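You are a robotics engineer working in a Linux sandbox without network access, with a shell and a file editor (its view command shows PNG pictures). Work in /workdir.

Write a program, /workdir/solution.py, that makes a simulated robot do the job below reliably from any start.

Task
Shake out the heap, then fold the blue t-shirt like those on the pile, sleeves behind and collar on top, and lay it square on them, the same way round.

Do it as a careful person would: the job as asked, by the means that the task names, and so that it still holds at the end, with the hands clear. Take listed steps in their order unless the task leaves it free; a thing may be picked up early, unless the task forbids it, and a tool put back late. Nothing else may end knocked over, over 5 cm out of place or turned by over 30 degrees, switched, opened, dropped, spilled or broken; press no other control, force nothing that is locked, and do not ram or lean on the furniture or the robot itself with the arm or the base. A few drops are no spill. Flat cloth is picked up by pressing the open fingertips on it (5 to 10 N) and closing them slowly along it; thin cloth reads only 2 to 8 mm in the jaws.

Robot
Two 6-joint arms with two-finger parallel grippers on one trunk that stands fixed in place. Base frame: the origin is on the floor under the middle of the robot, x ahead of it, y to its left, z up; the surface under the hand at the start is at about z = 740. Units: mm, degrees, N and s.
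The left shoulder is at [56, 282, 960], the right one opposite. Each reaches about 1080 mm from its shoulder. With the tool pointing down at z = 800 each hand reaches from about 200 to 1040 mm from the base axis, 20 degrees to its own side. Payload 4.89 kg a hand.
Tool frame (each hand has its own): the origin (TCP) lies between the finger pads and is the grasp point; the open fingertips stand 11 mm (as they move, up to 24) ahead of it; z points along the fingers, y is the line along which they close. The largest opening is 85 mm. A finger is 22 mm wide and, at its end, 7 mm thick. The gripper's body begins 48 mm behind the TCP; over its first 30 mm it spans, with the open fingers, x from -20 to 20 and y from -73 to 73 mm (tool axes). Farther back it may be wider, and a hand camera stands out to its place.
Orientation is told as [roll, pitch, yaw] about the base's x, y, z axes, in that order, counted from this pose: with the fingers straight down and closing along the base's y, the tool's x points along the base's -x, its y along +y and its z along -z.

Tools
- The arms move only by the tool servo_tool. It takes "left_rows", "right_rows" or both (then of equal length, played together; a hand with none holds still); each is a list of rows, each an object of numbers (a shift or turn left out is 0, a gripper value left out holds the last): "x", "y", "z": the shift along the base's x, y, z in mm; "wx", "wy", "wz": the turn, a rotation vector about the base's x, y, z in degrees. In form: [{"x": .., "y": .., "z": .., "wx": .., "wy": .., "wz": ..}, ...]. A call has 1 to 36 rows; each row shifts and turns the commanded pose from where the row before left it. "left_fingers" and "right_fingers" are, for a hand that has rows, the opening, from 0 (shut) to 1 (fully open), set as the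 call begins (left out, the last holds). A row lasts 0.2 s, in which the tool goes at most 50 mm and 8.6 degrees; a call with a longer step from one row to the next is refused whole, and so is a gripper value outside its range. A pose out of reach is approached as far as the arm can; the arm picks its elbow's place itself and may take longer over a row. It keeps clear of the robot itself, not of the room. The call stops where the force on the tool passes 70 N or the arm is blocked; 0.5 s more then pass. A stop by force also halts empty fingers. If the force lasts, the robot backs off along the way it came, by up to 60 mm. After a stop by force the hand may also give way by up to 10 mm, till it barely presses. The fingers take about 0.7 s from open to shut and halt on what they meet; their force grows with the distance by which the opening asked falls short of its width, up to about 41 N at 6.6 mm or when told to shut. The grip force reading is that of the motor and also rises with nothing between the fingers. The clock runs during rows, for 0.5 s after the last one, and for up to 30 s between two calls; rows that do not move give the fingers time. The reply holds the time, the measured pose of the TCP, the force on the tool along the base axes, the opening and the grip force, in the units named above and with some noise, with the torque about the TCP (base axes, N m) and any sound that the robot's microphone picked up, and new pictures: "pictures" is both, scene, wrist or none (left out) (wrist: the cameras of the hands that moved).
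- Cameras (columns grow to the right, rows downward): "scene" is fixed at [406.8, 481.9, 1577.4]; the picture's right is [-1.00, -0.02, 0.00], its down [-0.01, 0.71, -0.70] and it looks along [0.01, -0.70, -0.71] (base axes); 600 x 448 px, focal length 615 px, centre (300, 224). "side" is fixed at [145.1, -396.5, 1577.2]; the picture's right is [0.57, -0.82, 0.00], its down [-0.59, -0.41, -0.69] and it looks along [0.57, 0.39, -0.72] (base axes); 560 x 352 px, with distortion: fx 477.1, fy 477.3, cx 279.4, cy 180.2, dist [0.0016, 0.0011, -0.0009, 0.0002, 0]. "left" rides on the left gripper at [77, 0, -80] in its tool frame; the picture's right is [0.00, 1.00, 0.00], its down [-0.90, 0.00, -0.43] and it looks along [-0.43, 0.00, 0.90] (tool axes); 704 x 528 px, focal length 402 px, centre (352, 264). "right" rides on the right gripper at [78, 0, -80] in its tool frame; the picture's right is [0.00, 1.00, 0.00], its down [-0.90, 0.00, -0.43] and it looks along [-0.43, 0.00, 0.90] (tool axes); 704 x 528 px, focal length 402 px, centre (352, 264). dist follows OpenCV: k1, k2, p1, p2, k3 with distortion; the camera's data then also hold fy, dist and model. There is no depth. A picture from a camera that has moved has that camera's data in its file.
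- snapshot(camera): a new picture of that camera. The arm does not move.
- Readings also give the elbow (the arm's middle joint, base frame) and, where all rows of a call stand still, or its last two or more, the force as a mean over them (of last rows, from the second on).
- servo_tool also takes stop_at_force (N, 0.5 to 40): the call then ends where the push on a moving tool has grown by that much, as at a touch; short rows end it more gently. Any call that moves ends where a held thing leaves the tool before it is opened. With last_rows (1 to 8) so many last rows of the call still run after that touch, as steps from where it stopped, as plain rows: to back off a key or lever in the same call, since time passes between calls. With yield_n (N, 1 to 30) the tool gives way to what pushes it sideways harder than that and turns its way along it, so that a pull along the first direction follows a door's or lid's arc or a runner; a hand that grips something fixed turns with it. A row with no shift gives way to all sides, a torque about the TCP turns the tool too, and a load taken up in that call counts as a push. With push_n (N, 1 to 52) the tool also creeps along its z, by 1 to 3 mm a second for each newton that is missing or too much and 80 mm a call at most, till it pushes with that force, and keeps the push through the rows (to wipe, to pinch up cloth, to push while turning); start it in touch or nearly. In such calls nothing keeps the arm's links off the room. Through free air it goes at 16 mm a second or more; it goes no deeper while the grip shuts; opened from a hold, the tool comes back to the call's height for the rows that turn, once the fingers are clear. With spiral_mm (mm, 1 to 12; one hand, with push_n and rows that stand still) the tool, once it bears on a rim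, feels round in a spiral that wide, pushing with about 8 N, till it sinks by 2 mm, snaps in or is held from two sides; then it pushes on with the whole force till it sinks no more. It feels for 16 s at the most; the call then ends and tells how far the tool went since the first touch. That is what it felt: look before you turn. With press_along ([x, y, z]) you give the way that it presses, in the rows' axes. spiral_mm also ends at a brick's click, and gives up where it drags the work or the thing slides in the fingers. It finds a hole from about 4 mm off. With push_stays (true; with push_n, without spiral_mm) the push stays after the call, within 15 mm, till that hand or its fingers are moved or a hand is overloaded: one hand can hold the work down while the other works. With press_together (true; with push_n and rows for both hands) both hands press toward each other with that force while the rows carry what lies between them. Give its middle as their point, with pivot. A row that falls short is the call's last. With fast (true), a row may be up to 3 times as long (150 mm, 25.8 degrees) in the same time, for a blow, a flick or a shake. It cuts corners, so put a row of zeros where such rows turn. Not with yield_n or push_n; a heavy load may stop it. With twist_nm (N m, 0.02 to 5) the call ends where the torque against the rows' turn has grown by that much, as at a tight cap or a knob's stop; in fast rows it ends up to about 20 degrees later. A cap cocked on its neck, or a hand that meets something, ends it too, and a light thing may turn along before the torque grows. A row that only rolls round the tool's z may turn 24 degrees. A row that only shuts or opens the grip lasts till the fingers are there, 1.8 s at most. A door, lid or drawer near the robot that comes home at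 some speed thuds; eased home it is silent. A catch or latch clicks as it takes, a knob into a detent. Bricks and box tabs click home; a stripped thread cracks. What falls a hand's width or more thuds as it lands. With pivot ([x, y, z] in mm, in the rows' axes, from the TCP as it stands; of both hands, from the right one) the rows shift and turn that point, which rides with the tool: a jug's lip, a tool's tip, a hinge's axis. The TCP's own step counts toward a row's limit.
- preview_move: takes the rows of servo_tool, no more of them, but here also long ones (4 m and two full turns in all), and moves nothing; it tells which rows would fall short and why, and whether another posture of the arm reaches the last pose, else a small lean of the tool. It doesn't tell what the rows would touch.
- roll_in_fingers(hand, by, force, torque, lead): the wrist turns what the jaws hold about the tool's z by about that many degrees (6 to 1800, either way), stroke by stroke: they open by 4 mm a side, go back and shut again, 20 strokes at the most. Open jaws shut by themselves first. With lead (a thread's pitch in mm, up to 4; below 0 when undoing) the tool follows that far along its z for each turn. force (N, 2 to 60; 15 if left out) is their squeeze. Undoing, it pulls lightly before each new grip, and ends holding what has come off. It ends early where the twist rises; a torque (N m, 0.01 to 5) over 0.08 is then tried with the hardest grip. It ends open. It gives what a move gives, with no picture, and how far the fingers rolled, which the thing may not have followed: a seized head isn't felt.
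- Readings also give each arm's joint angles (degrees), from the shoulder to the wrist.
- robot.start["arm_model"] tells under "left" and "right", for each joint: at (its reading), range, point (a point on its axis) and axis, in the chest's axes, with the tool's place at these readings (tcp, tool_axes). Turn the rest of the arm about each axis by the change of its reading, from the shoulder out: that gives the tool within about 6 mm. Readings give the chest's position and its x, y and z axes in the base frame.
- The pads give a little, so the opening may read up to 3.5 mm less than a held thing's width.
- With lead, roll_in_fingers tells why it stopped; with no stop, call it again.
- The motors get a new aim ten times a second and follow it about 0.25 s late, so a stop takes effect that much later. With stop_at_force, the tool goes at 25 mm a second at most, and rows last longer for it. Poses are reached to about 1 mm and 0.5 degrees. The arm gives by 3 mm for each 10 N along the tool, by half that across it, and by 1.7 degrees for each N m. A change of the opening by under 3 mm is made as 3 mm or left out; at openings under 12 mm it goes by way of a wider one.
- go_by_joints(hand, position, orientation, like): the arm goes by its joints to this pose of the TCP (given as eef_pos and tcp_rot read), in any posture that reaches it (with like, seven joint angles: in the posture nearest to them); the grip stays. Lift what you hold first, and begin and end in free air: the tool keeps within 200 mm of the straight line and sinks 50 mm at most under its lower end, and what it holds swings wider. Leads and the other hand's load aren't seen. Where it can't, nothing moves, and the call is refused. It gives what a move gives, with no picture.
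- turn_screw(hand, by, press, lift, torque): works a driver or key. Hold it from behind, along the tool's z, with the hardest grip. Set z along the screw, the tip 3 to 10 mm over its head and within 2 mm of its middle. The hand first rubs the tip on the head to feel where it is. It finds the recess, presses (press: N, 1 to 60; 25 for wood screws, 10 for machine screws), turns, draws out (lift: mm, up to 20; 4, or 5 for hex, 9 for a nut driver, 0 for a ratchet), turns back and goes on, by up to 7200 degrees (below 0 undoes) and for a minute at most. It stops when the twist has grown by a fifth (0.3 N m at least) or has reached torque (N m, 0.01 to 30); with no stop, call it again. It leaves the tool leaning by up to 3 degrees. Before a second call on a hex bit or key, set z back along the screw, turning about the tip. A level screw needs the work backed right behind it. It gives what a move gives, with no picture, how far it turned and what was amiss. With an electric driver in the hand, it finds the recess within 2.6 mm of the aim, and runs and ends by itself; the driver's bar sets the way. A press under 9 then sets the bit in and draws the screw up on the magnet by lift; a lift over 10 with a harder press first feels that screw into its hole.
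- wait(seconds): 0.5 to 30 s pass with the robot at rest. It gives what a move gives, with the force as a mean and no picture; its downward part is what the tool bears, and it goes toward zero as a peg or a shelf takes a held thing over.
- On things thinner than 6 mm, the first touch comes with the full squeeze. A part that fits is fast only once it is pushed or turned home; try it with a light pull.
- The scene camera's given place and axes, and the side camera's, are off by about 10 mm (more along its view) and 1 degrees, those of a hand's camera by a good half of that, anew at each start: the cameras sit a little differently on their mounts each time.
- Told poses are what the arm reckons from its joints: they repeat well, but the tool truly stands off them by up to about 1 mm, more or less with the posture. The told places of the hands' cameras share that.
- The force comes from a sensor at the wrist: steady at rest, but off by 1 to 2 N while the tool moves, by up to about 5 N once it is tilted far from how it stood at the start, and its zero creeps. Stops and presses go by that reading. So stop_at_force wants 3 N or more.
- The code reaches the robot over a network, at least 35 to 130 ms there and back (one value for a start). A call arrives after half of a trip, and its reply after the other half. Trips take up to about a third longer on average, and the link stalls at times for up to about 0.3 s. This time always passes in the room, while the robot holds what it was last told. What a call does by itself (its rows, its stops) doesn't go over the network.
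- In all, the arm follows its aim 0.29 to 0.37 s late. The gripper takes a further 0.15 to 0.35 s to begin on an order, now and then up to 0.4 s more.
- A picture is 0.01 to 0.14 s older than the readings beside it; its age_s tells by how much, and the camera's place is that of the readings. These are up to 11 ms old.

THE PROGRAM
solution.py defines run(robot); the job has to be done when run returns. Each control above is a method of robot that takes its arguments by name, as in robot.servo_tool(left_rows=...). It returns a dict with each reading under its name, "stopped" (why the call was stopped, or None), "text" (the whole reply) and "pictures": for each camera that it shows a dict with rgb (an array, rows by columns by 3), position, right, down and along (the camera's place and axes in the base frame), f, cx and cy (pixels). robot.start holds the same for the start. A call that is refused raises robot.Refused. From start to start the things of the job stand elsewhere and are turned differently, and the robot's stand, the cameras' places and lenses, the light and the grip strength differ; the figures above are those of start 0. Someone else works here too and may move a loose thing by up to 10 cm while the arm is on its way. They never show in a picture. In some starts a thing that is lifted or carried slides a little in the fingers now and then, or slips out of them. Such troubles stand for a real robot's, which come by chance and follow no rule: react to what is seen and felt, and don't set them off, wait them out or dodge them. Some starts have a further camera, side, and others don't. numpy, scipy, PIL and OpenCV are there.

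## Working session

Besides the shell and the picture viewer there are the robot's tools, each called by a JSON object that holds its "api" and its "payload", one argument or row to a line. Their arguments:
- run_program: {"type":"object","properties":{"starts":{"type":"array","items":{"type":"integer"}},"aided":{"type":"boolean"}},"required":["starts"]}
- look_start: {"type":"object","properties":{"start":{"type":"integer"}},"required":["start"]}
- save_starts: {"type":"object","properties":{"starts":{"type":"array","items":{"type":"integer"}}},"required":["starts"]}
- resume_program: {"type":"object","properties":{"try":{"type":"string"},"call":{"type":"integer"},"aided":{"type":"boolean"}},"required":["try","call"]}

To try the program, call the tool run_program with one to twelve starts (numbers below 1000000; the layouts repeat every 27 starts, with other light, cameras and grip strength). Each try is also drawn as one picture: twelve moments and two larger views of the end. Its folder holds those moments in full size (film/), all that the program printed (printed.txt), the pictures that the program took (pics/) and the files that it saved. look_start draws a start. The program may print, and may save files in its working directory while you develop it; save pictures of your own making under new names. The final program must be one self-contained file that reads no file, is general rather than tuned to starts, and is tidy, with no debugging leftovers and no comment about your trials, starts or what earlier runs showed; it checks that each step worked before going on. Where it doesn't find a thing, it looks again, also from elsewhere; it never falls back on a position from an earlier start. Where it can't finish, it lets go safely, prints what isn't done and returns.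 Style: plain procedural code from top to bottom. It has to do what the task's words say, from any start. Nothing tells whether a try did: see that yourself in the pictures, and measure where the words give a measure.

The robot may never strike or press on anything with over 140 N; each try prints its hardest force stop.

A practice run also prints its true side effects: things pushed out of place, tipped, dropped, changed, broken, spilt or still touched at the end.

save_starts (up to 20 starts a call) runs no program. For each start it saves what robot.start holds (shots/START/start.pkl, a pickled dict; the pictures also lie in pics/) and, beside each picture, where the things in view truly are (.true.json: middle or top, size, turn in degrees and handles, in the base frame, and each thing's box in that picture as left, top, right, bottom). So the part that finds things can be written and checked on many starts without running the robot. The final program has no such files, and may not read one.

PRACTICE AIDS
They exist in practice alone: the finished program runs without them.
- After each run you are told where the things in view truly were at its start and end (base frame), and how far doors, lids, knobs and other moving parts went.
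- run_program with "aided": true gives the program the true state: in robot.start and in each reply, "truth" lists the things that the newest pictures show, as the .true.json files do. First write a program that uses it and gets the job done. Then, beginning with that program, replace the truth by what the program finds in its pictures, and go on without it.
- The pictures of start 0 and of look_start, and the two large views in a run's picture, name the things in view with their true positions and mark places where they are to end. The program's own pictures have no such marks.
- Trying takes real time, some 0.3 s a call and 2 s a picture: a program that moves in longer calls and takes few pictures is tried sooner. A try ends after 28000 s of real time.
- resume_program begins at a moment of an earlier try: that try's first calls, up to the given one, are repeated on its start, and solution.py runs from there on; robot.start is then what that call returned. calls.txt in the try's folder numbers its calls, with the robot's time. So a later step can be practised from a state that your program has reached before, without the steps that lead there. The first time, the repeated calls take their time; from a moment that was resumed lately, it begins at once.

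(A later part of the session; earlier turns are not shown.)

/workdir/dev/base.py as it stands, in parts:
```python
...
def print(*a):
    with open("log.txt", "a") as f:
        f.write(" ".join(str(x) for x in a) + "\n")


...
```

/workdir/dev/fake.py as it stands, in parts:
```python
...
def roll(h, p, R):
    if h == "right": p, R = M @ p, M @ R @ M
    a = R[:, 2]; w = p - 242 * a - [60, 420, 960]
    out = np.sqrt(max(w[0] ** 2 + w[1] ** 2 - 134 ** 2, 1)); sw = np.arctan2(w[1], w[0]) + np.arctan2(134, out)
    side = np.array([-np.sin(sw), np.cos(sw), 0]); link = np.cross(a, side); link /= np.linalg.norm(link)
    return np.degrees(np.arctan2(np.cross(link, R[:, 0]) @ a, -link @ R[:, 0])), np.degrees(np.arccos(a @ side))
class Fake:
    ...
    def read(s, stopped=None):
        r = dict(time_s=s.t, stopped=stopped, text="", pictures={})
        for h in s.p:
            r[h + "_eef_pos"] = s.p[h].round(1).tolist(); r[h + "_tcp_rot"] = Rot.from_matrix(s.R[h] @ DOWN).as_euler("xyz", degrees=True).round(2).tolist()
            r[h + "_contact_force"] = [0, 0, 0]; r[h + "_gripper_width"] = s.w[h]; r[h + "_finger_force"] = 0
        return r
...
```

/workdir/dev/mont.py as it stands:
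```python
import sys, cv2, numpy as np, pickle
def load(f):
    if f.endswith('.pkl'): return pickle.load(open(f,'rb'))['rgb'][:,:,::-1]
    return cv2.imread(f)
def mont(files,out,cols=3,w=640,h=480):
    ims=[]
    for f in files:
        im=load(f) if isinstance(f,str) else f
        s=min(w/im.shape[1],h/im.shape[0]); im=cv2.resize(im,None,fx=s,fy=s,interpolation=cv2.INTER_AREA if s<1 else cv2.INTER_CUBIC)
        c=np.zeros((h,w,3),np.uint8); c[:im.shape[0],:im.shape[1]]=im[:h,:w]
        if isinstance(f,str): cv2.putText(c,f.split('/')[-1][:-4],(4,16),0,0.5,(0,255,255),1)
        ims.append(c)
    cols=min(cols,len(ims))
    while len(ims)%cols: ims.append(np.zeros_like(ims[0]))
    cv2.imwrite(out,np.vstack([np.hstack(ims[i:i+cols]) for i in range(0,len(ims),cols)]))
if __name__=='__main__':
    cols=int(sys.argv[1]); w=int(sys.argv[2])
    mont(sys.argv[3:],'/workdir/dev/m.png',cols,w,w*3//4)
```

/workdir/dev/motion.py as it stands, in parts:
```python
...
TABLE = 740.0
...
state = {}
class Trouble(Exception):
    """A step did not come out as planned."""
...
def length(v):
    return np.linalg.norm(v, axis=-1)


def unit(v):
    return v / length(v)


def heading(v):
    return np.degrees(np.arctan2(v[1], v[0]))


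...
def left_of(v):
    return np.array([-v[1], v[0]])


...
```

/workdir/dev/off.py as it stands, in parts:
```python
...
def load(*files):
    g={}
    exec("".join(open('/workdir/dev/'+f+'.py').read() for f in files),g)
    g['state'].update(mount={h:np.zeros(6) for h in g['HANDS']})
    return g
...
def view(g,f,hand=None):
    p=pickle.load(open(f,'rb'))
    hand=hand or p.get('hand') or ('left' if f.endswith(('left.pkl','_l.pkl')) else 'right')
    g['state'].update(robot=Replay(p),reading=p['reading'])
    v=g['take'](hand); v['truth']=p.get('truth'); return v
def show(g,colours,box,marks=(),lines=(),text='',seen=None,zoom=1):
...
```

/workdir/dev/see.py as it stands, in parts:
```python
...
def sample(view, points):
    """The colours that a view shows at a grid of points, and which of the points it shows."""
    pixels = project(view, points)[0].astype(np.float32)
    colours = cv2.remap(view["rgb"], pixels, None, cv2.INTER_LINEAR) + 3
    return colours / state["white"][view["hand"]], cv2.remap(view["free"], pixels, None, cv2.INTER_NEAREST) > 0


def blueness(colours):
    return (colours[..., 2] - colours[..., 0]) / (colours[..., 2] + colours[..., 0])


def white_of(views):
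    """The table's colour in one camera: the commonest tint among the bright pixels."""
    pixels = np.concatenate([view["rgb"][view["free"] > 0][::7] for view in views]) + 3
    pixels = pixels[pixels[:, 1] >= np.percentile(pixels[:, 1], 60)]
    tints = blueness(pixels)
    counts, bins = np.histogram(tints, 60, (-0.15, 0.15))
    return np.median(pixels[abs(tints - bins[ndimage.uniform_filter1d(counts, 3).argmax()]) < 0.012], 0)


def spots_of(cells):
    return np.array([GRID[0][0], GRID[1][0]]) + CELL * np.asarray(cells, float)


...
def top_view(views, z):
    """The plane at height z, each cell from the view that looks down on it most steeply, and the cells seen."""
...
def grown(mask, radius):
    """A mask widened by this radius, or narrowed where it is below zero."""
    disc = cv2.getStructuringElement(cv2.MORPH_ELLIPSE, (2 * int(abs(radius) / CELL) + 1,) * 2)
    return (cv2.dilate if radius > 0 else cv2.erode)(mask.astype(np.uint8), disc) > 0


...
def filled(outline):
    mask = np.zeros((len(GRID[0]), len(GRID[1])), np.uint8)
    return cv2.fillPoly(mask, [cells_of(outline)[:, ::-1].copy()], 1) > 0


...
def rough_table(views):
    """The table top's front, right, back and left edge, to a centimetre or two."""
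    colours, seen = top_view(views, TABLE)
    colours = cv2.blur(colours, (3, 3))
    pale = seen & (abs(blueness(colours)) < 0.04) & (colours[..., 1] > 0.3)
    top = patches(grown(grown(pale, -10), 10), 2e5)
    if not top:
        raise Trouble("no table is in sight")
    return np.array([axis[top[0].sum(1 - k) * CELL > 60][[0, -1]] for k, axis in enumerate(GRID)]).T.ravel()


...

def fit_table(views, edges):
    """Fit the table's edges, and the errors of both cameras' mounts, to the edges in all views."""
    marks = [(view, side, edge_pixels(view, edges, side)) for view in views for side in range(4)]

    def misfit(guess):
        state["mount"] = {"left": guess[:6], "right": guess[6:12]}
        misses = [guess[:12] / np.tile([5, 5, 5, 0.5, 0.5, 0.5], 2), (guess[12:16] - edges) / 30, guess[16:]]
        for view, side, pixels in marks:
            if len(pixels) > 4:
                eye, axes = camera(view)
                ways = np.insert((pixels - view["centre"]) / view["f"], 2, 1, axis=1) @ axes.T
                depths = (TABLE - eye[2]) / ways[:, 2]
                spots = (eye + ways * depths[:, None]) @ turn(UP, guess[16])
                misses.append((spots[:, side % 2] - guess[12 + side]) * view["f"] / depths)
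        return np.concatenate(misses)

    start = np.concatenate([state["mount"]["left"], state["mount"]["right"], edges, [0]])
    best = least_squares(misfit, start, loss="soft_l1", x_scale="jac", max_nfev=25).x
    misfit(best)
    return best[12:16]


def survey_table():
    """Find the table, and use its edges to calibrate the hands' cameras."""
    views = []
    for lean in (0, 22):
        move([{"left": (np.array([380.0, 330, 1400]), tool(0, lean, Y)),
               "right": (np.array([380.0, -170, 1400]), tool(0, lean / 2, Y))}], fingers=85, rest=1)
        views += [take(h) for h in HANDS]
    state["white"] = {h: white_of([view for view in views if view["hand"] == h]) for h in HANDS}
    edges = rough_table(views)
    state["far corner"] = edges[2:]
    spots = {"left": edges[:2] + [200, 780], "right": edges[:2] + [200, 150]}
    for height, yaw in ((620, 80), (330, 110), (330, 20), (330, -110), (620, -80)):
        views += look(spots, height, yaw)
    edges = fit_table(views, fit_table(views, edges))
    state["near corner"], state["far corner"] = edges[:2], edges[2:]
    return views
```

```bash
cd /workdir; cat runs/032_start18/log.txt | cut -c1-260; grep -h -A3 "^#2[6-9]" runs/032_start0/log.txt | cut -c1-200
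```

```text
#1 run/run/survey_table/move/servo t=4.1 real=2 
     left [381.2, 330.1, 1400.7] [0.1, 0.0, 0.2] F [0.1, -0.4, -0.1] w 85.2 0.1 [-8.0, -11.2, 0.0, 58.5, 47.3, 90.1, -7.8]
     right [379.8, -169.8, 1399.8] [0.0, -0.1, 0.0] F [-0.3, -0.5, -0.3] w 85.2 0.0 [18.8, -1.8, 0.0, 50.8, 49.1, 90.0, 18.7]
#2 snap v_001_left run/run/survey_table/take [([[677.0, -31.0, 745.0], [786.0, -40.0, 742.0], [649.0, -148.0, 752.0], [725.0, 25.0, 741.0]], [862.0, -123.0, 744.0], 884.0, [[658.0, -171.0, 747.0], [847.0, -161.0, 749.0], [855.0, -5.0, 801.0], [709.0, 43.0, 743
#3 snap v_002_right run/run/survey_table/take [([[677.0, -31.0, 745.0], [786.0, -40.0, 742.0], [649.0, -148.0, 752.0], [725.0, 25.0, 741.0]], [862.0, -123.0, 744.0], 884.0, [[658.0, -171.0, 747.0], [847.0, -161.0, 749.0], [855.0, -5.0, 801.0], [709.0, 43.0, 74
#4 run/run/survey_table/move/servo t=5.7 real=5 
     left [379.2, 330.3, 1399.7] [22.0, 0.2, -0.1] F [-1.5, -1.4, 0.6] w 85.2 0.1 [8.0, -8.2, 0.0, 58.7, 47.1, 111.8, 8.6]
     right [380.3, -169.9, 1399.9] [10.9, 0.1, 0.1] F [-0.3, -0.1, -0.8] w 85.2 0.1 [11.8, -6.1, 0.0, 56.3, 52.3, 79.3, 12.0]
#5 snap v_003_left run/run/survey_table/take [([[677.0, -31.0, 745.0], [786.0, -40.0, 742.0], [649.0, -148.0, 752.0], [725.0, 25.0, 741.0]], [862.0, -123.0, 744.0], 884.0, [[658.0, -171.0, 747.0], [847.0, -161.0, 749.0], [855.0, -5.0, 801.0], [709.0, 43.0, 743
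#6 snap v_004_right run/run/survey_table/take [([[677.0, -31.0, 745.0], [786.0, -40.0, 742.0], [649.0, -148.0, 752.0], [725.0, 25.0, 741.0]], [862.0, -123.0, 744.0], 884.0, [[658.0, -171.0, 747.0], [847.0, -161.0, 749.0], [855.0, -5.0, 801.0], [709.0, 43.0, 74
#7 run/survey_table/look/move/servo t=9.0 real=10 STOP stopped in row 12 (left hand): the force on the tool passed its limit at 70 N (the reading
     left [376.1, 695.7, 1316.7] [6.0, 2.7, 51.0] F [-2.1, -2.6, -0.4] w 85.2 0.1 [-55.9, -4.7, 0.0, 67.8, 60.9, 96.2, -5.0]
     right [383.0, 45.7, 1325.8] [6.4, -2.3, 51.0] F [0.3, 0.5, -0.8] w 85.2 0.2 [38.6, 13.1, 0.0, 47.9, 61.8, 83.2, -12.5]
     text stops so far: 1, the hardest at 70 N
#26 snap v_017_left run/run/look/take [([[410.0, -94.0, 744.0], [510.0, -54.0, 742.0], [437.0, -212.0, 752.0], [427.0, -23.0, 741.0]], [616.0, -94.0, 744.0], 884.0, [[404.0, -14.0, 743.0], [455.0, -22
#27 snap v_018_right run/run/look/take [([[410.0, -94.0, 744.0], [510.0, -54.0, 742.0], [437.0, -212.0, 752.0], [427.0, -23.0, 741.0]], [616.0, -94.0, 744.0], 884.0, [[404.0, -14.0, 743.0], [455.0, -2
#28 run/run/set_fingers/servo t=31.6 real=49 
     left [632.5, 487.9, 1147.4] [0.2, 9.6, -0.1] F [0.2, -0.5, 0.3] w 0.0 31.9 [-18.8, 15.3, 0.0, 70.0, 76.4, 93.2, -18.7]
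     right [551.9, -102.6, 1148.7] [0.0, 9.8, 0.2] F [-0.3, -0.3, 0.3] w 0.0 33.2 [18.3, 16.0, 0.0, 68.9, 75.6, 87.0, 17.9]
#29 run/run/set_fingers/servo t=33.0 real=50 
     left [632.5, 487.9, 1147.4] [0.2, 9.6, -0.1] F [0.1, -0.5, 0.3] w 21.9 0.0 [-18.8, 15.3, 0.0, 70.0, 76.4, 93.2, -18.7]
     right [551.9, -102.6, 1148.7] [0.0, 9.8, 0.2] F [-0.1, -0.3, 0.5] w 21.9 0.0 [18.3, 16.0, 0.0, 69.0, 75.6, 87.0, 17.9]
```

View /workdir/runs/032_start18/film.png

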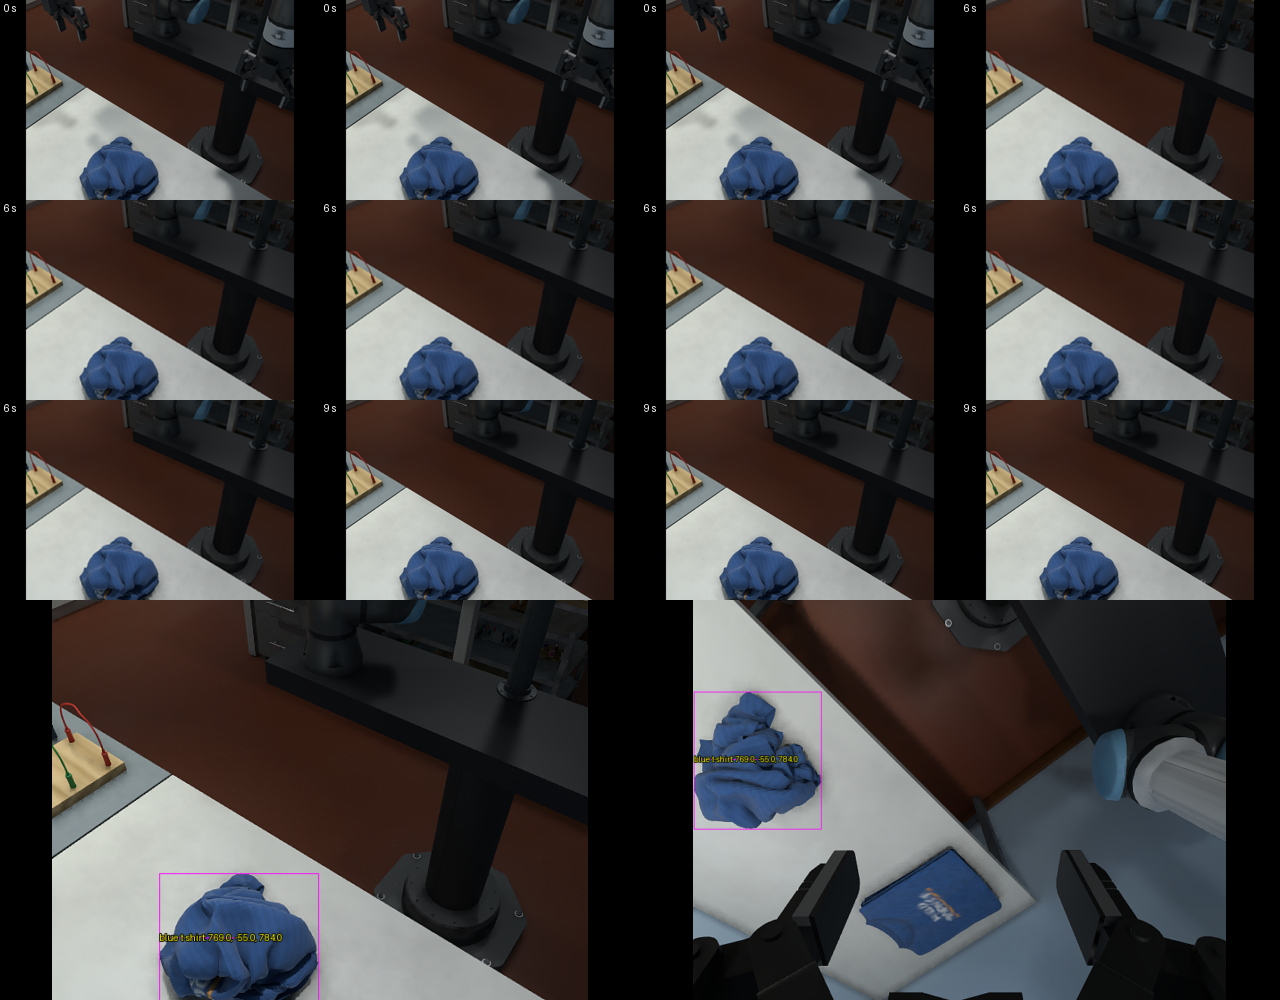

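```bash
cd /workdir/dev; cat > t4.py <<'E'
from off import *
g=load('motion','see'); st=g['state']; ims=[]
r='/workdir/runs/032_start18'
V=[view(g,f) for f in sorted(glob.glob(r+'/v_0*pkl'))]
st['white']={h:g['white_of']([v for v in V if v['hand']==h]) for h in g['HANDS']}; print(st['white'])
print(g['rough_table'](V))
c,seen=g['top_view'](V,740)
cb=cv2.blur(c,(3,3)); pale=seen&(abs(g['blueness'](cb))<0.04)&(cb[...,1]>0.3)
ims=[show(g,c,(0,-900,1400,1400),seen=seen),show(g,c,(0,-900,1400,1400),seen=pale)]+[v['rgb'].astype(np.uint8)[...,::-1] for v in V]
mont(ims,'/workdir/dev/m.png',2,800,500)
E
python3 t4.py
```

```text
{'left': array([ 86.74866 , 100.64052 , 114.438126], dtype=float32), 'right': array([163.6112 , 166.06317, 162.54155], dtype=float32)}
[ 162.   70. 1398. 1398.]Traceback (most recent call last):
  File "/workdir/dev/t4.py", line 9, in <module>
    ims=[show(g,c,(0,-900,1400,1400),seen=seen),show(g,c,(0,-900,1400,1400),seen=pale)]+[v['rgb'].astype(np.uint8)[...,::-1] for v in V]
         ~~~~^^^^^^^^^^^^^^^^^^^^^^^^^^^^^^^^^^
  File "/workdir/dev/off.py", line 22, in show
    a=g['cell_of']([box[0],box[1]]); b=g['cell_of']([box[2],box[3]])
      ~^^^^^^^^^^^
KeyError: 'cell_of'
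```

View /workdir/dev/m.png

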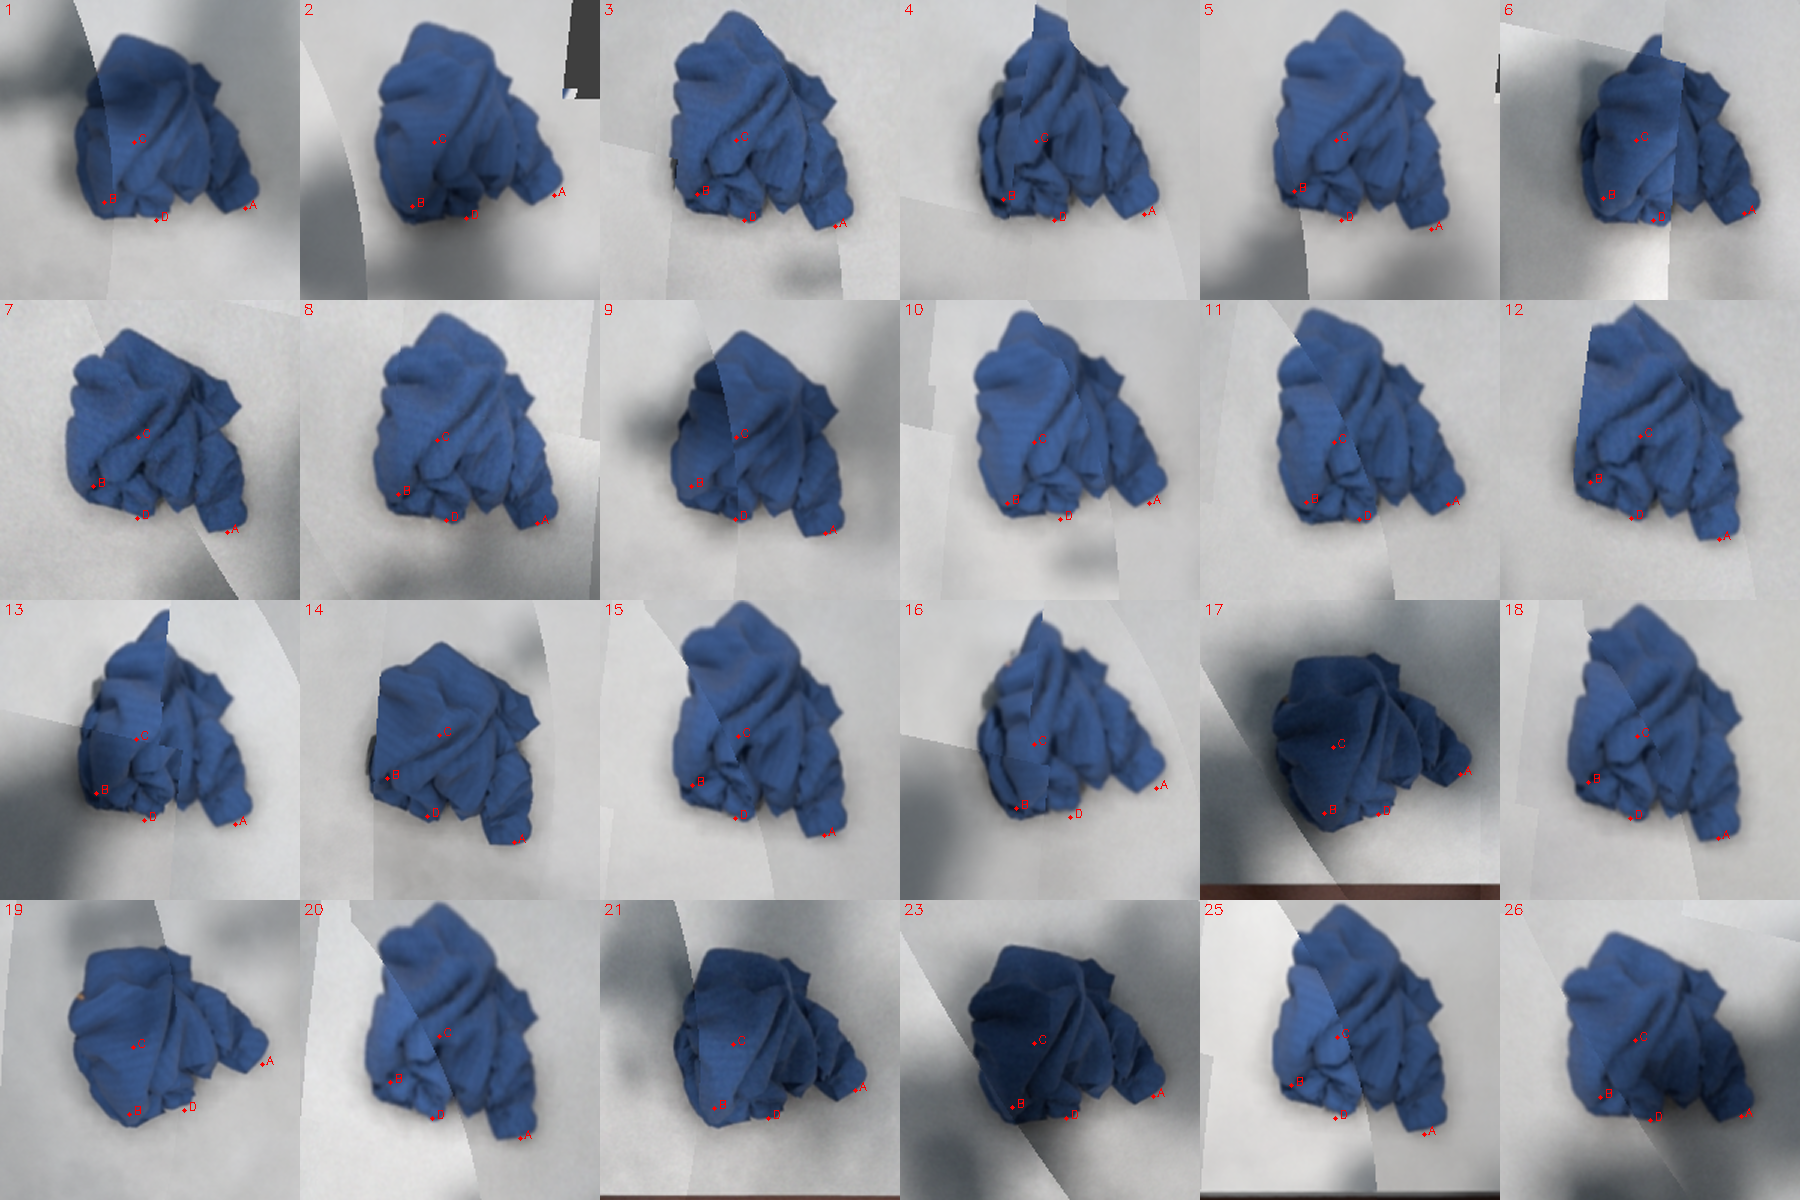

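```bash
cd /workdir/dev; python3 - <<'E'
s=open('see.py').read()
s=s.replace('''    """The table's colour in one camera: the commonest tint among the bright pixels."""''','''    """The table's colour in one camera: the commonest tint among the palest pixels."""''')
s=s.replace("pixels = pixels[pixels[:, 1] >= np.percentile(pixels[:, 1], 60)]","pixels = pixels[pixels.min(1) >= np.percentile(pixels.min(1), 88)]")
s=s.replace('''    if not top:
        raise Trouble("no table is in sight")
''','''    if not top or top[0][-1].any() or top[0][:, -1].any():
        raise Trouble("the table cannot be made out")
''')
open('see.py','w').write(s)
s=open('off.py').read()
s=s.replace("g['cell_of']([box[0],box[1]])","g['cells_of'](np.array(box[:2]))").replace("g['cell_of']([box[2],box[3]])","g['cells_of'](np.array(box[2:]))")
open('off.py','w').write(s)
E
cat > t4.py <<'E'
from off import *
import time
g=load('motion','see'); st=g['state']; ims=[]
for r in sorted(glob.glob('/workdir/runs/00[56]_start*')+glob.glob('/workdir/runs/032_start*'),key=lambda s:int(s.split('start')[1])):
    st['mount']={h:np.zeros(6) for h in g['HANDS']}
    V=[view(g,f) for f in sorted(glob.glob(r+'/v_0*pkl'))]
    st['white']={h:g['white_of']([v for v in V[:4] if v['hand']==h]) for h in g['HANDS']}
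    e=g['rough_table'](V[:4]); print(r[-12:],e,e[2:]-e[:2],[w.round().tolist() for w in st['white'].values()])
    if len(V)>4:
        for sub in ([0,1,2,3,4,5,6],[0,1,2,3,5,6],[0,1,3,5,6]):
            st['mount']={h:np.zeros(6) for h in g['HANDS']}
            W=[V[2*i+k] for i in sub for k in (0,1)]
            e2=g['fit_table'](W,g['fit_table'](W,e)); print('    ',e2.round(1),(e2[2:]-e2[:2]).round(1),*[m.round(1) for m in st['mount'].values()])
E
python3 t4.py
```

```text
s/032_start0 [ 242. -482.  960.  746.] [ 718. 1228.] [[191.0, 189.0, 179.0], [219.0, 196.0, 174.0]]
     [ 249.6 -472.1  949.9  747.8] [ 700.4 1219.8] [-0.6 -4.7  4.7  0.2  0.1  0.2] [-3.6  7.6  1.6  0.4  0.5 -0.6]
     [ 249.7 -472.1  949.7  747.4] [ 700.  1219.5] [-0.5 -4.6  5.1  0.2  0.1  0.2] [-3.4  7.8  1.9  0.4  0.5 -0.6]
     [ 249.9 -472.   950.   747.4] [ 700.2 1219.4] [-0.4 -5.5  5.1  0.1  0.1  0.2] [-3.3  7.9  2.   0.4  0.5 -0.6]
s/005_start1 [ 240. -580.  958.  650.] [ 718. 1230.] [[195.0, 196.0, 182.0], [182.0, 180.0, 167.0]]
s/005_start2 [ 390. -616. 1110.  590.] [ 720. 1206.] [[158.0, 161.0, 160.0], [173.0, 169.0, 163.0]]
s/032_start2 [ 390. -616. 1108.  590.] [ 718. 1206.] [[162.0, 165.0, 163.0], [176.0, 172.0, 165.0]]
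     [ 397.2 -625.8 1098.8  595.9] [ 701.6 1221.7] [ 2.8  3.   0.9 -0.1  0.2 -0.3] [-2.9  1.4 -6.6  0.6 -0.2 -0.2]
     [ 397.5 -625.8 1098.2  595.6] [ 700.7 1221.4] [ 2.8  3.2  1.7 -0.1  0.2 -0.2] [-2.4  1.8 -5.7  0.6 -0.3 -0.2]
     [ 398.3 -623.7 1098.8  596.7] [ 700.5 1220.4] [ 1.5  2.2  2.9 -0.2  0.3 -0.2] [-3.  -1.  -6.6  0.5 -0.2 -0.1]
s/005_start3 [ 392. -422. 1108.  788.] [ 716. 1210.] [[164.0, 170.0, 172.0], [169.0, 168.0, 156.0]]
s/005_start4 [ 490. -330. 1204.  896.] [ 714. 1226.] [[192.0, 190.0, 180.0], [207.0, 201.0, 194.0]]
s/032_start4 [ 490. -330. 1204.  896.] [ 714. 1226.] [[195.0, 193.0, 183.0], [200.0, 194.0, 187.0]]
     [ 499.6 -322.2 1198.2  896.1] [ 698.6 1218.3] [ 1.8  7.1  0.4  0.3 -0.2 -0.2] [ 1.9 -0.5 -4.8  0.4  0.2 -0.1]
     [ 499.6 -322.1 1198.1  896. ] [ 698.5 1218.2] [ 1.8  7.1  0.5  0.3 -0.2 -0.2] [ 2.1 -0.5 -4.5  0.4  0.2 -0.2]
     [ 499.8 -321.6 1198.2  896. ] [ 698.4 1217.7] [ 1.6  7.2  0.8  0.3 -0.2 -0.2] [ 2.  -1.4 -4.9  0.3  0.2 -0.2]
s/005_start5 [ 450. -584. 1152.  654.] [ 702. 1238.] [[224.0, 227.0, 232.0], [222.0, 226.0, 233.0]]
s/005_start6 [ 332. -280. 1044.  946.] [ 712. 1226.] [[163.0, 159.0, 149.0], [162.0, 156.0, 146.0]]
s/005_start7 [ 346.   30. 1042. 1248.] [ 696. 1218.] [[146.0, 149.0, 146.0], [166.0, 183.0, 184.0]]
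s/032_start7 [ 346.   32. 1044. 1248.] [ 698. 1216.] [[145.0, 149.0, 146.0], [167.0, 184.0, 185.0]]
     [ 350.7   29.7 1049.4 1248.9] [ 698.7 1219.3] [ 4.   4.  -3.  -0.  -0.2 -0.6] [-5.6 -5.8 13.3 -0.   0.2  0. ]
     [ 351.    29.2 1049.1 1248.4] [ 698.1 1219.2] [ 3.9  3.7 -2.8 -0.  -0.2 -0.6] [-5.5 -5.  14.7 -0.   0.2 -0. ]
     [ 349.7   28.4 1049.1 1248.6] [ 699.3 1220.2] [ 4.4  4.  -4.3  0.  -0.3 -0.6] [-3.9 -5.6 12.3 -0.2  0.   0. ]
s/005_start8 [ 444. -182. 1166. 1060.] [ 722. 1242.] [[182.0, 175.0, 162.0], [188.0, 181.0, 169.0]]
s/032_start8 [ 442. -184. 1166. 1060.] [ 724. 1244.] [[183.0, 176.0, 163.0], [189.0, 182.0, 170.0]]
     [ 448.2 -172.5 1149.3 1049.6] [ 701.  1222.1] [-0.7  4.1  9.8  0.6 -0.1 -0.3] [ 5.2 -1.9 10.3  0.2  0.2 -0. ]
     [ 447.8 -172.6 1150.5 1050.3] [ 702.7 1222.9] [-0.8  3.8  8.4  0.6 -0.1 -0.3] [ 4.6 -3.   8.6  0.1  0.2  0. ]
     [ 445.4 -173.3 1151.3 1054.4] [ 706.  1227.7] [-1.4  3.6  4.4  0.6 -0.  -0.3] [ 7.  -3.3  3.9 -0.1 -0.1  0. ]
s/005_start9 [ 290. -530.  998.  694.] [ 708. 1224.] [[172.0, 174.0, 170.0], [153.0, 144.0, 132.0]]
/005_start10 [ 406. -432. 1114.  764.] [ 708. 1196.] [[197.0, 199.0, 198.0], [178.0, 180.0, 176.0]]
/032_start10 [ 404. -432. 1114.  764.] [ 710. 1196.] [[191.0, 193.0, 191.0], [174.0, 175.0, 173.0]]
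     [ 399.5 -421.4 1098.5  797.5] [ 699.1 1218.9] [  3.5  -3.1 -17.5   0.1   1.1  -0. ] [ 2.  -0.1 -0.4  0.6  0.2  0.5]
     [ 399.7 -421.5 1098.1  797.2] [ 698.4 1218.6] [  3.5  -2.9 -16.8   0.1   1.1  -0. ] [ 2.2 -0.1  0.1  0.6  0.2  0.5]
     [ 400.1 -420.9 1098.   797.9] [ 697.9 1218.8] [  2.9  -3.6 -15.7   0.    1.1   0.1] [2.3 0.  0.1 0.6 0.2 0.6]
/005_start11 [ 446. -544. 1160.  704.] [ 714. 1248.] [[158.0, 160.0, 153.0], [159.0, 172.0, 172.0]]
/005_start12 [ 440. -380. 1160.  846.] [ 720. 1226.] [[209.0, 228.0, 223.0], [179.0, 185.0, 180.0]]
/006_start13 [ 398. -322. 1104.  884.] [ 706. 1206.] [[167.0, 168.0, 163.0], [180.0, 180.0, 173.0]]
/006_start14 [ 240. -380.  942.  848.] [ 702. 1228.] [[171.0, 177.0, 170.0], [170.0, 170.0, 159.0]]
/006_start15 [ 484. -492. 1196.  740.] [ 712. 1232.] [[173.0, 174.0, 173.0], [169.0, 170.0, 166.0]]
/006_start16 [ 402. -328. 1114.  908.] [ 712. 1236.] [[202.0, 198.0, 188.0], [187.0, 186.0, 176.0]]
/006_start17 [ 294. -128.  992. 1098.] [ 698. 1226.] [[170.0, 176.0, 170.0], [178.0, 183.0, 177.0]]
/006_start18 [ 534. -468. 1238.  742.] [ 704. 1210.] [[178.0, 179.0, 178.0], [175.0, 178.0, 171.0]]
/032_start18 [ 534. -466. 1240.  740.] [ 706. 1206.] [[177.0, 178.0, 176.0], [175.0, 177.0, 171.0]]
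/006_start19 [ 206. -524.  888.  680.] [ 682. 1204.] [[181.0, 189.0, 196.0], [170.0, 169.0, 171.0]]
/032_start19 [ 198. -524.  888.  680.] [ 690. 1204.] [[173.0, 181.0, 189.0], [171.0, 170.0, 172.0]]
     [ 198.6 -522.8  896.3  695.8] [ 697.7 1218.6] [ 3.   6.  -6.   0.2  0.4  0.1] [-3.7 -5.1 -3.2 -0.6  0.4 -0.4]
     [ 198.6 -522.8  896.2  695.7] [ 697.5 1218.5] [ 3.1  6.1 -5.8  0.2  0.4  0.1] [-3.6 -4.9 -3.  -0.5  0.4 -0.4]
     [ 199.1 -522.3  897.8  697.3] [ 698.7 1219.7] [ 1.8  3.7 -5.9 -0.1  0.5  0.2] [-3.3 -5.8 -3.9 -0.6  0.4 -0.4]
/006_start20 [ 438. -530. 1144.  696.] [ 706. 1226.] [[193.0, 191.0, 183.0], [171.0, 167.0, 159.0]]
/006_start21 [ 288. -640. 1008.  598.] [ 720. 1238.] [[163.0, 164.0, 165.0], [176.0, 184.0, 187.0]]
/032_start21 [ 288. -640. 1006.  598.] [ 718. 1238.] [[160.0, 161.0, 163.0], [180.0, 187.0, 190.0]]
     [ 298.8 -622.3  997.4  595.3] [ 698.7 1217.7] [-5.3 -4.9 -5.2  0.3  0.1  0.2] [ 4.4  5.1 11.2 -0.1  0.4  0.1]
     [ 298.9 -622.4  997.1  595.1] [ 698.2 1217.5] [-5.3 -4.8 -4.6  0.3  0.   0.2] [ 5.   5.5 11.6 -0.1  0.3  0.1]
     [ 298.8 -622.4  997.1  594.9] [ 698.3 1217.3] [-5.2 -4.7 -4.7  0.3  0.   0.3] [ 5.   6.  11.4 -0.1  0.3  0.1]
/032_start22 [ 198. -424.  902.  790.] [ 704. 1214.] [[138.0, 143.0, 141.0], [145.0, 151.0, 148.0]]
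     [ 199.  -421.9  896.6  795.9] [ 697.5 1217.8] [ 1.5 -1.8 -1.8  0.3  0.1 -0.4] [-1.3 -2.2 -7.2 -0.1 -0.1  0.8]
     [ 199.1 -421.9  896.4  795.8] [ 697.3 1217.6] [ 1.5 -1.7 -1.6  0.3  0.1 -0.4] [-1.2 -2.1 -7.  -0.  -0.1  0.8]
     [ 199.2 -421.7  896.7  796.2] [ 697.5 1217.9] [ 1.2 -2.2 -1.5  0.3  0.2 -0.3] [-1.1 -2.3 -7.2 -0.1 -0.1  0.8]
/006_start23 [ 290. -120.  996. 1094.] [ 706. 1214.] [[175.0, 178.0, 174.0], [157.0, 153.0, 145.0]]
/032_start24 [ 294. -426. 1004.  814.] [ 710. 1240.] [[175.0, 176.0, 171.0], [156.0, 153.0, 145.0]]
     [ 298.3 -423.5  998.3  796.9] [ 699.9 1220.4] [-0.5  2.8  3.2  0.2 -0.9  0.2] [-0.9 -4.  -1.1 -0.4  0.1 -0. ]
     [ 298.4 -423.5  998.2  796.8] [ 699.8 1220.3] [-0.5  2.9  3.3  0.2 -0.9  0.2] [-0.5 -4.  -0.9 -0.4  0.  -0. ]
     [ 298.5 -423.3  998.4  796.9] [ 700.  1220.2] [-0.4  2.3  3.4  0.2 -0.9  0.2] [-0.6 -4.1 -1.  -0.4  0.   0. ]
/006_start25 [ 494. -516. 1196.  692.] [ 702. 1208.] [[165.0, 165.0, 157.0], [167.0, 168.0, 163.0]]
/006_start26 [ 350.  -78. 1054. 1150.] [ 704. 1228.] [[164.0, 158.0, 146.0], [176.0, 180.0, 173.0]]
/032_start26 [ 350.  -78. 1054. 1150.] [ 704. 1228.] [[165.0, 159.0, 147.0], [177.0, 181.0, 174.0]]
     [ 347.   -72.8 1048.3 1148.5] [ 701.3 1221.3] [-2.3  2.3 -1.   0.4 -0.1 -0.1] [ -4.1  -3.8 -27.6   0.4   0.3   0.2]
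     [ 347.   -72.9 1048.5 1148.5] [ 701.5 1221.4] [-2.3  2.2 -1.3  0.4 -0.1 -0.1] [ -4.1  -3.8 -27.8   0.4   0.3   0.2]
     [ 347.1  -72.9 1048.7 1148.8] [ 701.5 1221.7] [-2.5  2.3 -1.1  0.4 -0.  -0.2] [ -4.3  -3.7 -27.3   0.4   0.4   0.2]
```

```bash
cd /workdir/dev; python3 - <<'E'
s=open('see.py').read()
a=s.index('def white_of'); b=s.index('def spots_of')
s=s[:a]+'''def white_of(views):
    """The table's colour in one camera: the commonest pale tint among what lies steeply below it."""
    below = np.dstack([*np.mgrid[-0.6:0.6:0.01, -0.6:0.6:0.01], -np.ones((120, 120))]) * 600
    pixels = np.concatenate([colours[seen] for colours, seen in (sample(v, v["eye"] + below) for v in views)])
    tints = blueness(pixels)
    weights, bins = np.histogram(tints, 100, (-0.25, 0.25), weights=pixels[:, 0] ** 4)
    alike = pixels[abs(tints - bins[ndimage.uniform_filter1d(weights, 3).argmax()]) < 0.012]
    return np.median(alike[alike[:, 1] >= np.median(alike[:, 1])], 0)


'''+s[b:]
s=s.replace("np.tile([5, 5, 5, 0.5, 0.5, 0.5], 2)","np.tile([5, 5, 12, 0.6, 0.6, 0.6], 2)")
open('see.py','w').write(s)
s=open('off.py').read()
s=s.replace("g['state'].update(mount={h:np.zeros(6) for h in g['HANDS']})","g['state'].update(mount={h:np.zeros(6) for h in g['HANDS']},white={h:1.0 for h in g['HANDS']})")
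s=s.replace("LAY={","LAY={22:(200,-422),24:(300,-422),")
s+='''
LAY={k:(round(x/50)*50,round((y+22)/50)*50-22) for k,(x,y) in LAY.items()}
LAY[0]=(250,-472); LAY[9]=(300,-522); LAY[15]=(500,-472); LAY=dict(sorted(LAY.items()))
'''
open('off.py','w').write(s)
E
cat > t4.py <<'E'
from off import *
g=load('motion','see'); st=g['state']; ims=[]; print(LAY)
out=[]
for r in sorted(glob.glob('/workdir/runs/00[56]_start*')+glob.glob('/workdir/runs/032_start*'),key=lambda s:int(s.split('start')[1])):
    st['mount']={h:np.zeros(6) for h in g['HANDS']}; st['white']={h:1.0 for h in g['HANDS']}
    V=[view(g,f) for f in sorted(glob.glob(r+'/v_0*pkl'))[:4]]
    for h in g['HANDS']:
        below = np.dstack([*np.mgrid[-0.6:0.6:0.01, -0.6:0.6:0.01], -np.ones((120, 120))]) * 600
        px = np.concatenate([c[s] for c, s in (g['sample'](v, v["eye"] + below) for v in V if v['hand']==h)])
        w,b=np.histogram(g['blueness'](px),100,(-.25,.25),weights=px[:,0].astype(float)**4); w=g['ndimage'].uniform_filter1d(w,3); k=w.argmax()
        w2=w.copy(); w2[max(k-8,0):k+9]=0; out.append(round(w2.max()/w.max(),2))
    st['white']={h:g['white_of']([v for v in V[:4] if v['hand']==h]) for h in g['HANDS']}
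    e=g['rough_table'](V[:4]); s=int(r.split('start')[1]); out.append((e-np.r_[LAY[s],LAY[s]]-[0,0,700,1220]).astype(int).tolist())
print(out)
E
python3 t4.py
```

```text
{0: (250, -472), 1: (250, -572), 2: (400, -622), 3: (400, -422), 4: (500, -322), 5: (450, -572), 6: (350, -272), 7: (350, 28), 8: (450, -172), 9: (300, -522), 10: (400, -422), 11: (450, -522), 12: (450, -372), 13: (400, -322), 14: (250, -372), 15: (500, -472), 16: (400, -322), 17: (300, -122), 18: (550, -472), 19: (200, -522), 20: (450, -522), 21: (300, -622), 22: (200, -422), 23: (300, -122), 24: (300, -422), 25: (500, -522), 26: (350, -72)}
[np.float64(0.0), np.float64(0.04), [-8, -10, 10, -2], np.float64(0.01), np.float64(0.0), [-10, -8, 8, 2], np.float64(0.01), np.float64(0.0), [-10, 6, 10, -8], np.float64(0.01), np.float64(0.0), [-10, 6, 8, -8], np.float64(0.01), np.float64(0.02), [-8, 0, 8, -10], np.float64(0.0), np.float64(0.03), [-10, -8, 4, -2], np.float64(0.0), np.float64(0.04), [-10, -8, 4, -2], np.float64(0.01), np.float64(0.01), [0, -12, 2, 6], np.float64(0.01), np.float64(0.02), [-18, -8, -6, 0], np.float64(0.01), np.float64(0.6), [-4, 6, -10, 0], np.float64(0.01), np.float64(0.49), [-4, 8, -8, 0], np.float64(0.0), np.float64(0.05), [-6, -10, 16, 12], np.float64(0.0), np.float64(0.05), [-8, -12, 16, 12], np.float64(0.0), np.float64(0.01), [-10, -8, -2, -4], np.float64(0.01), np.float64(0.01), [6, -10, 14, -34], np.float64(0.01), np.float64(0.02), [4, -10, 14, -34], np.float64(0.01), np.float64(0.01), [-4, -22, 10, 6], np.float64(0.01), np.float64(0.03), [-10, -8, 10, -2], np.float64(0.01), np.float64(0.06), [-2, 0, 4, -14], np.float64(0.01), np.float64(0.02), [-10, -8, -8, 0], np.float64(0.0), np.float64(0.0), [-16, -20, -4, -8], np.float64(0.01), np.float64(0.04), [2, -6, 14, 10], np.float64(0.01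), np.float64(0.19), [-6, -4, -8, 0], np.float64(0.01), np.float64(0.02), [-16, 4, -12, -6], np.float64(0.01), np.float64(0.04), [-16, 6, -10, -8], np.float64(0.01), np.float64(0.02), [6, -2, -12, -18], np.float64(0.01), np.float64(0.03), [-2, -2, -12, -18], np.float64(0.0), np.float64(0.01), [-12, -8, -6, -2], np.float64(0.02), np.float64(0.0), [-12, -18, 8, 0], np.float64(0.02), np.float64(0.0), [-12, -18, 6, 0], np.float64(0.01), np.float64(0.03), [-2, -2, 2, -8], np.float64(0.0), np.float64(0.13), [-10, 2, -4, -4], np.float64(0.01), np.float64(0.02), [-6, -4, 2, 16], np.float64(0.01), np.float64(0.01), [-6, 6, -4, -6], np.float64(0.01), np.float64(0.21), [0, -6, 2, 2], np.float64(0.01), np.float64(0.17), [0, -4, 4, 2]]
```

```bash
cd /workdir/dev; python3 - <<'E'
s=open('see.py').read()
s=s.replace('''the commonest pale tint among what lies steeply below it."""
    below = np.dstack([*np.mgrid[-0.6:0.6:0.01, -0.6:0.6:0.01], -np.ones((120, 120))]) * 600
    pixels = np.concatenate([colours[seen] for colours, seen in (sample(v, v["eye"] + below) for v in views)])
''','''the commonest pale tint in front of the robot."""
    ahead = np.dstack([*np.mgrid[250:950:7, -250:550:8], np.full((100, 100), TABLE)])
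    pixels = np.concatenate([colours[seen] for colours, seen in (sample(view, ahead) for view in views)])
''')
s=s.replace("    edges = fit_table(views, fit_table(views, edges))\n","    fit_table(views, edges)\n    edges = fit_table(views, rough_table(views))\n")
open('see.py','w').write(s)
s=open('t4.py').read()
s=s.replace('''below = np.dstack([*np.mgrid[-0.6:0.6:0.01, -0.6:0.6:0.01], -np.ones((120, 120))]) * 600''','below=np.dstack([*np.mgrid[250:950:7, -250:550:8], np.full((100, 100), 740)])').replace('v["eye"] + below','below').replace("print(out)","print(max(o for o in out if not isinstance(o,list)), np.abs([o for o in out if isinstance(o,list)]).max(0))").replace("; print(LAY)","")
open('t4.py','w').write(s)
E
python3 t4.py
cat > shape.py <<'E'
# ---------------------------------------------------------------- shapes

def cloth_in(views, heights):
    """Cloth on or beside the table that fills the space between these heights; its print; and the cells seen."""
    room = filled(np.array([[0, state["near corner"][1] - 90], [state["far corner"][0] - 8, state["near corner"][1] - 90],
                            state["far corner"] - 8, [0, state["far corner"][1] - 8]]))
    cloth = room
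    for z in heights:
        colours, seen = top_view(views, z)
        blue = seen & (blueness(colours) > 0.22)
        printed = ndimage.binary_fill_holes(blue) & seen & ~blue
        cloth = cloth & (blue | printed)
    return grown(grown(cloth, -3), 3), printed, seen | ~room


def corners_of(outline):
    """The indices of an outline's sharp outer corners."""
    before, after = outline - np.roll(outline, 6, 0), np.roll(outline, -6, 0) - outline
    bend = (heading(after.T) - heading(before.T) + 180) % 360 - 180
    return np.flatnonzero((bend > 25) & (bend == ndimage.maximum_filter1d(bend, 11, mode="wrap")))


def collar_of(outline, facing=None):
    """The middle between the collar's two points, and the direction in which the collar faces; None if none shows."""
    best, found = 3.0, None
    corners = corners_of(outline)
    for first in corners:
        for count in (corners - first) % len(outline):
            if 60 < count < 115:
                arc = np.roll(outline, -first, 0)[:count + 1]
                middle, width = (arc[0] + arc[-1]) / 2, length(arc[-1] - arc[0])
                out = -left_of(unit(arc[-1] - arc[0]))
                bow = 1 - ((arc - middle) @ left_of(out) / (width / 2)) ** 2
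                depth = (middle - arc) @ out @ bow / (bow @ bow)
                score = np.hypot.reduce([(width - 156) / 12, (depth - 27) / 6, np.std((middle - arc) @ out - depth * bow) / 2.5,
                                         0 if facing is None else length(out - facing) / 0.3])
                if score < best:
                    best, found = score, (middle, out)
    return found


def box_of(outline, axis):
    """A folded garment's rectangle: the middle of its foot, its axis from there to the collar, its width and length."""
    for _ in range(3):
        along, beside = outline @ axis, outline @ left_of(axis)
        share = (along - along.min()) / np.ptp(along)
        sides = [(share > 0.12) & (share < 0.75) & (sign * (beside - beside.mean()) > 0) for sign in (1, -1)]
        axis = unit(axis + left_of(axis) * np.mean([np.polyfit(along[k], beside[k], 1)[0] for k in sides]))
    along, beside = outline @ axis, outline @ left_of(axis)
    left, right = (np.median(beside[k]) for k in sides)
    foot = np.median(along[(share < 0.5) & (abs(beside - (left + right) / 2) < 0.38 * (left - right))])
    return {"foot": foot * axis + (left + right) / 2 * left_of(axis), "axis": axis, "width": left - right,
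            "length": along.max() - foot, "outline": outline}


E
cat > t5.py <<'E'
from off import *
g=load('motion','see','shape'); st=g['state']; ims=[]
for r in sorted(glob.glob('/workdir/runs/032_start*'),key=lambda s:int(s.split('start')[1])):
    F=sorted(glob.glob(r+'/v_0*pkl'))
    if len(F)<18: continue
    st.update(pickle.load(open(F[-1],'rb'))['state'])
    for k in (14,16):
        v=view(g,F[k]); T=[t for t in v['truth'] if 'folded' in t['name']]; t=T[0]
        for hs in ((762,777),(745,777)):
            cl,pr,seen=g['cloth_in']([v],hs)
            m=[p for p in g['patches'](cl) if p[tuple(g['cells_of'](np.array(t['centre'][:2])))]][0]
            o=g['outline_of'](m); c=g['collar_of'](o)
            b=g['box_of'](o,c[1] if c else np.array([1.,0])); mid=b['foot']+b['axis']*b['length']/2
            e=mid-t['centre'][:2]; a=g['toward'](t['yaw']+90)
            print(r[-8:],k,hs,'collar',c and round(g['heading'](c[1])-t['yaw']-90,1),'w %.0f l %.0f dyaw %.1f dmid %.1f %.1f foot %.1f'%(b['width'],b['length'],g['heading'](b['axis'])-t['yaw']-90,e@a,e@g['left_of'](a),(b['foot']-t['centre'][:2])@a),t['size'],(pr&m).sum()*4, (g['grown'](m,6)&~seen).sum())
        if k==14:
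            col,_=g['top_view']([v],777); m=t['centre']
            box=[np.array(m[:2])+a*sx*t['size'][1]/2+g['left_of'](a)*sy*t['size'][0]/2 for sx,sy in((1,1),(1,-1),(-1,-1),(-1,1))]
            ims.append(show(g,col,(m[0]-230,m[1]-230,m[0]+230,m[1]+230),[('c',c[0])] if c else [],[np.array(box)],text=r[-7:],zoom=2))
mont(ims,'/workdir/dev/m.png',4,460,460)
E
python3 t5.py
```

```text
0.06 [18 96 16 34]Traceback (most recent call last):
  File "/workdir/dev/t5.py", line 8, in <module>
    v=view(g,F[k]); T=[t for t in v['truth'] if 'folded' in t['name']]; t=T[0]
                                                                          ~^^^
IndexError: list index out of range
```

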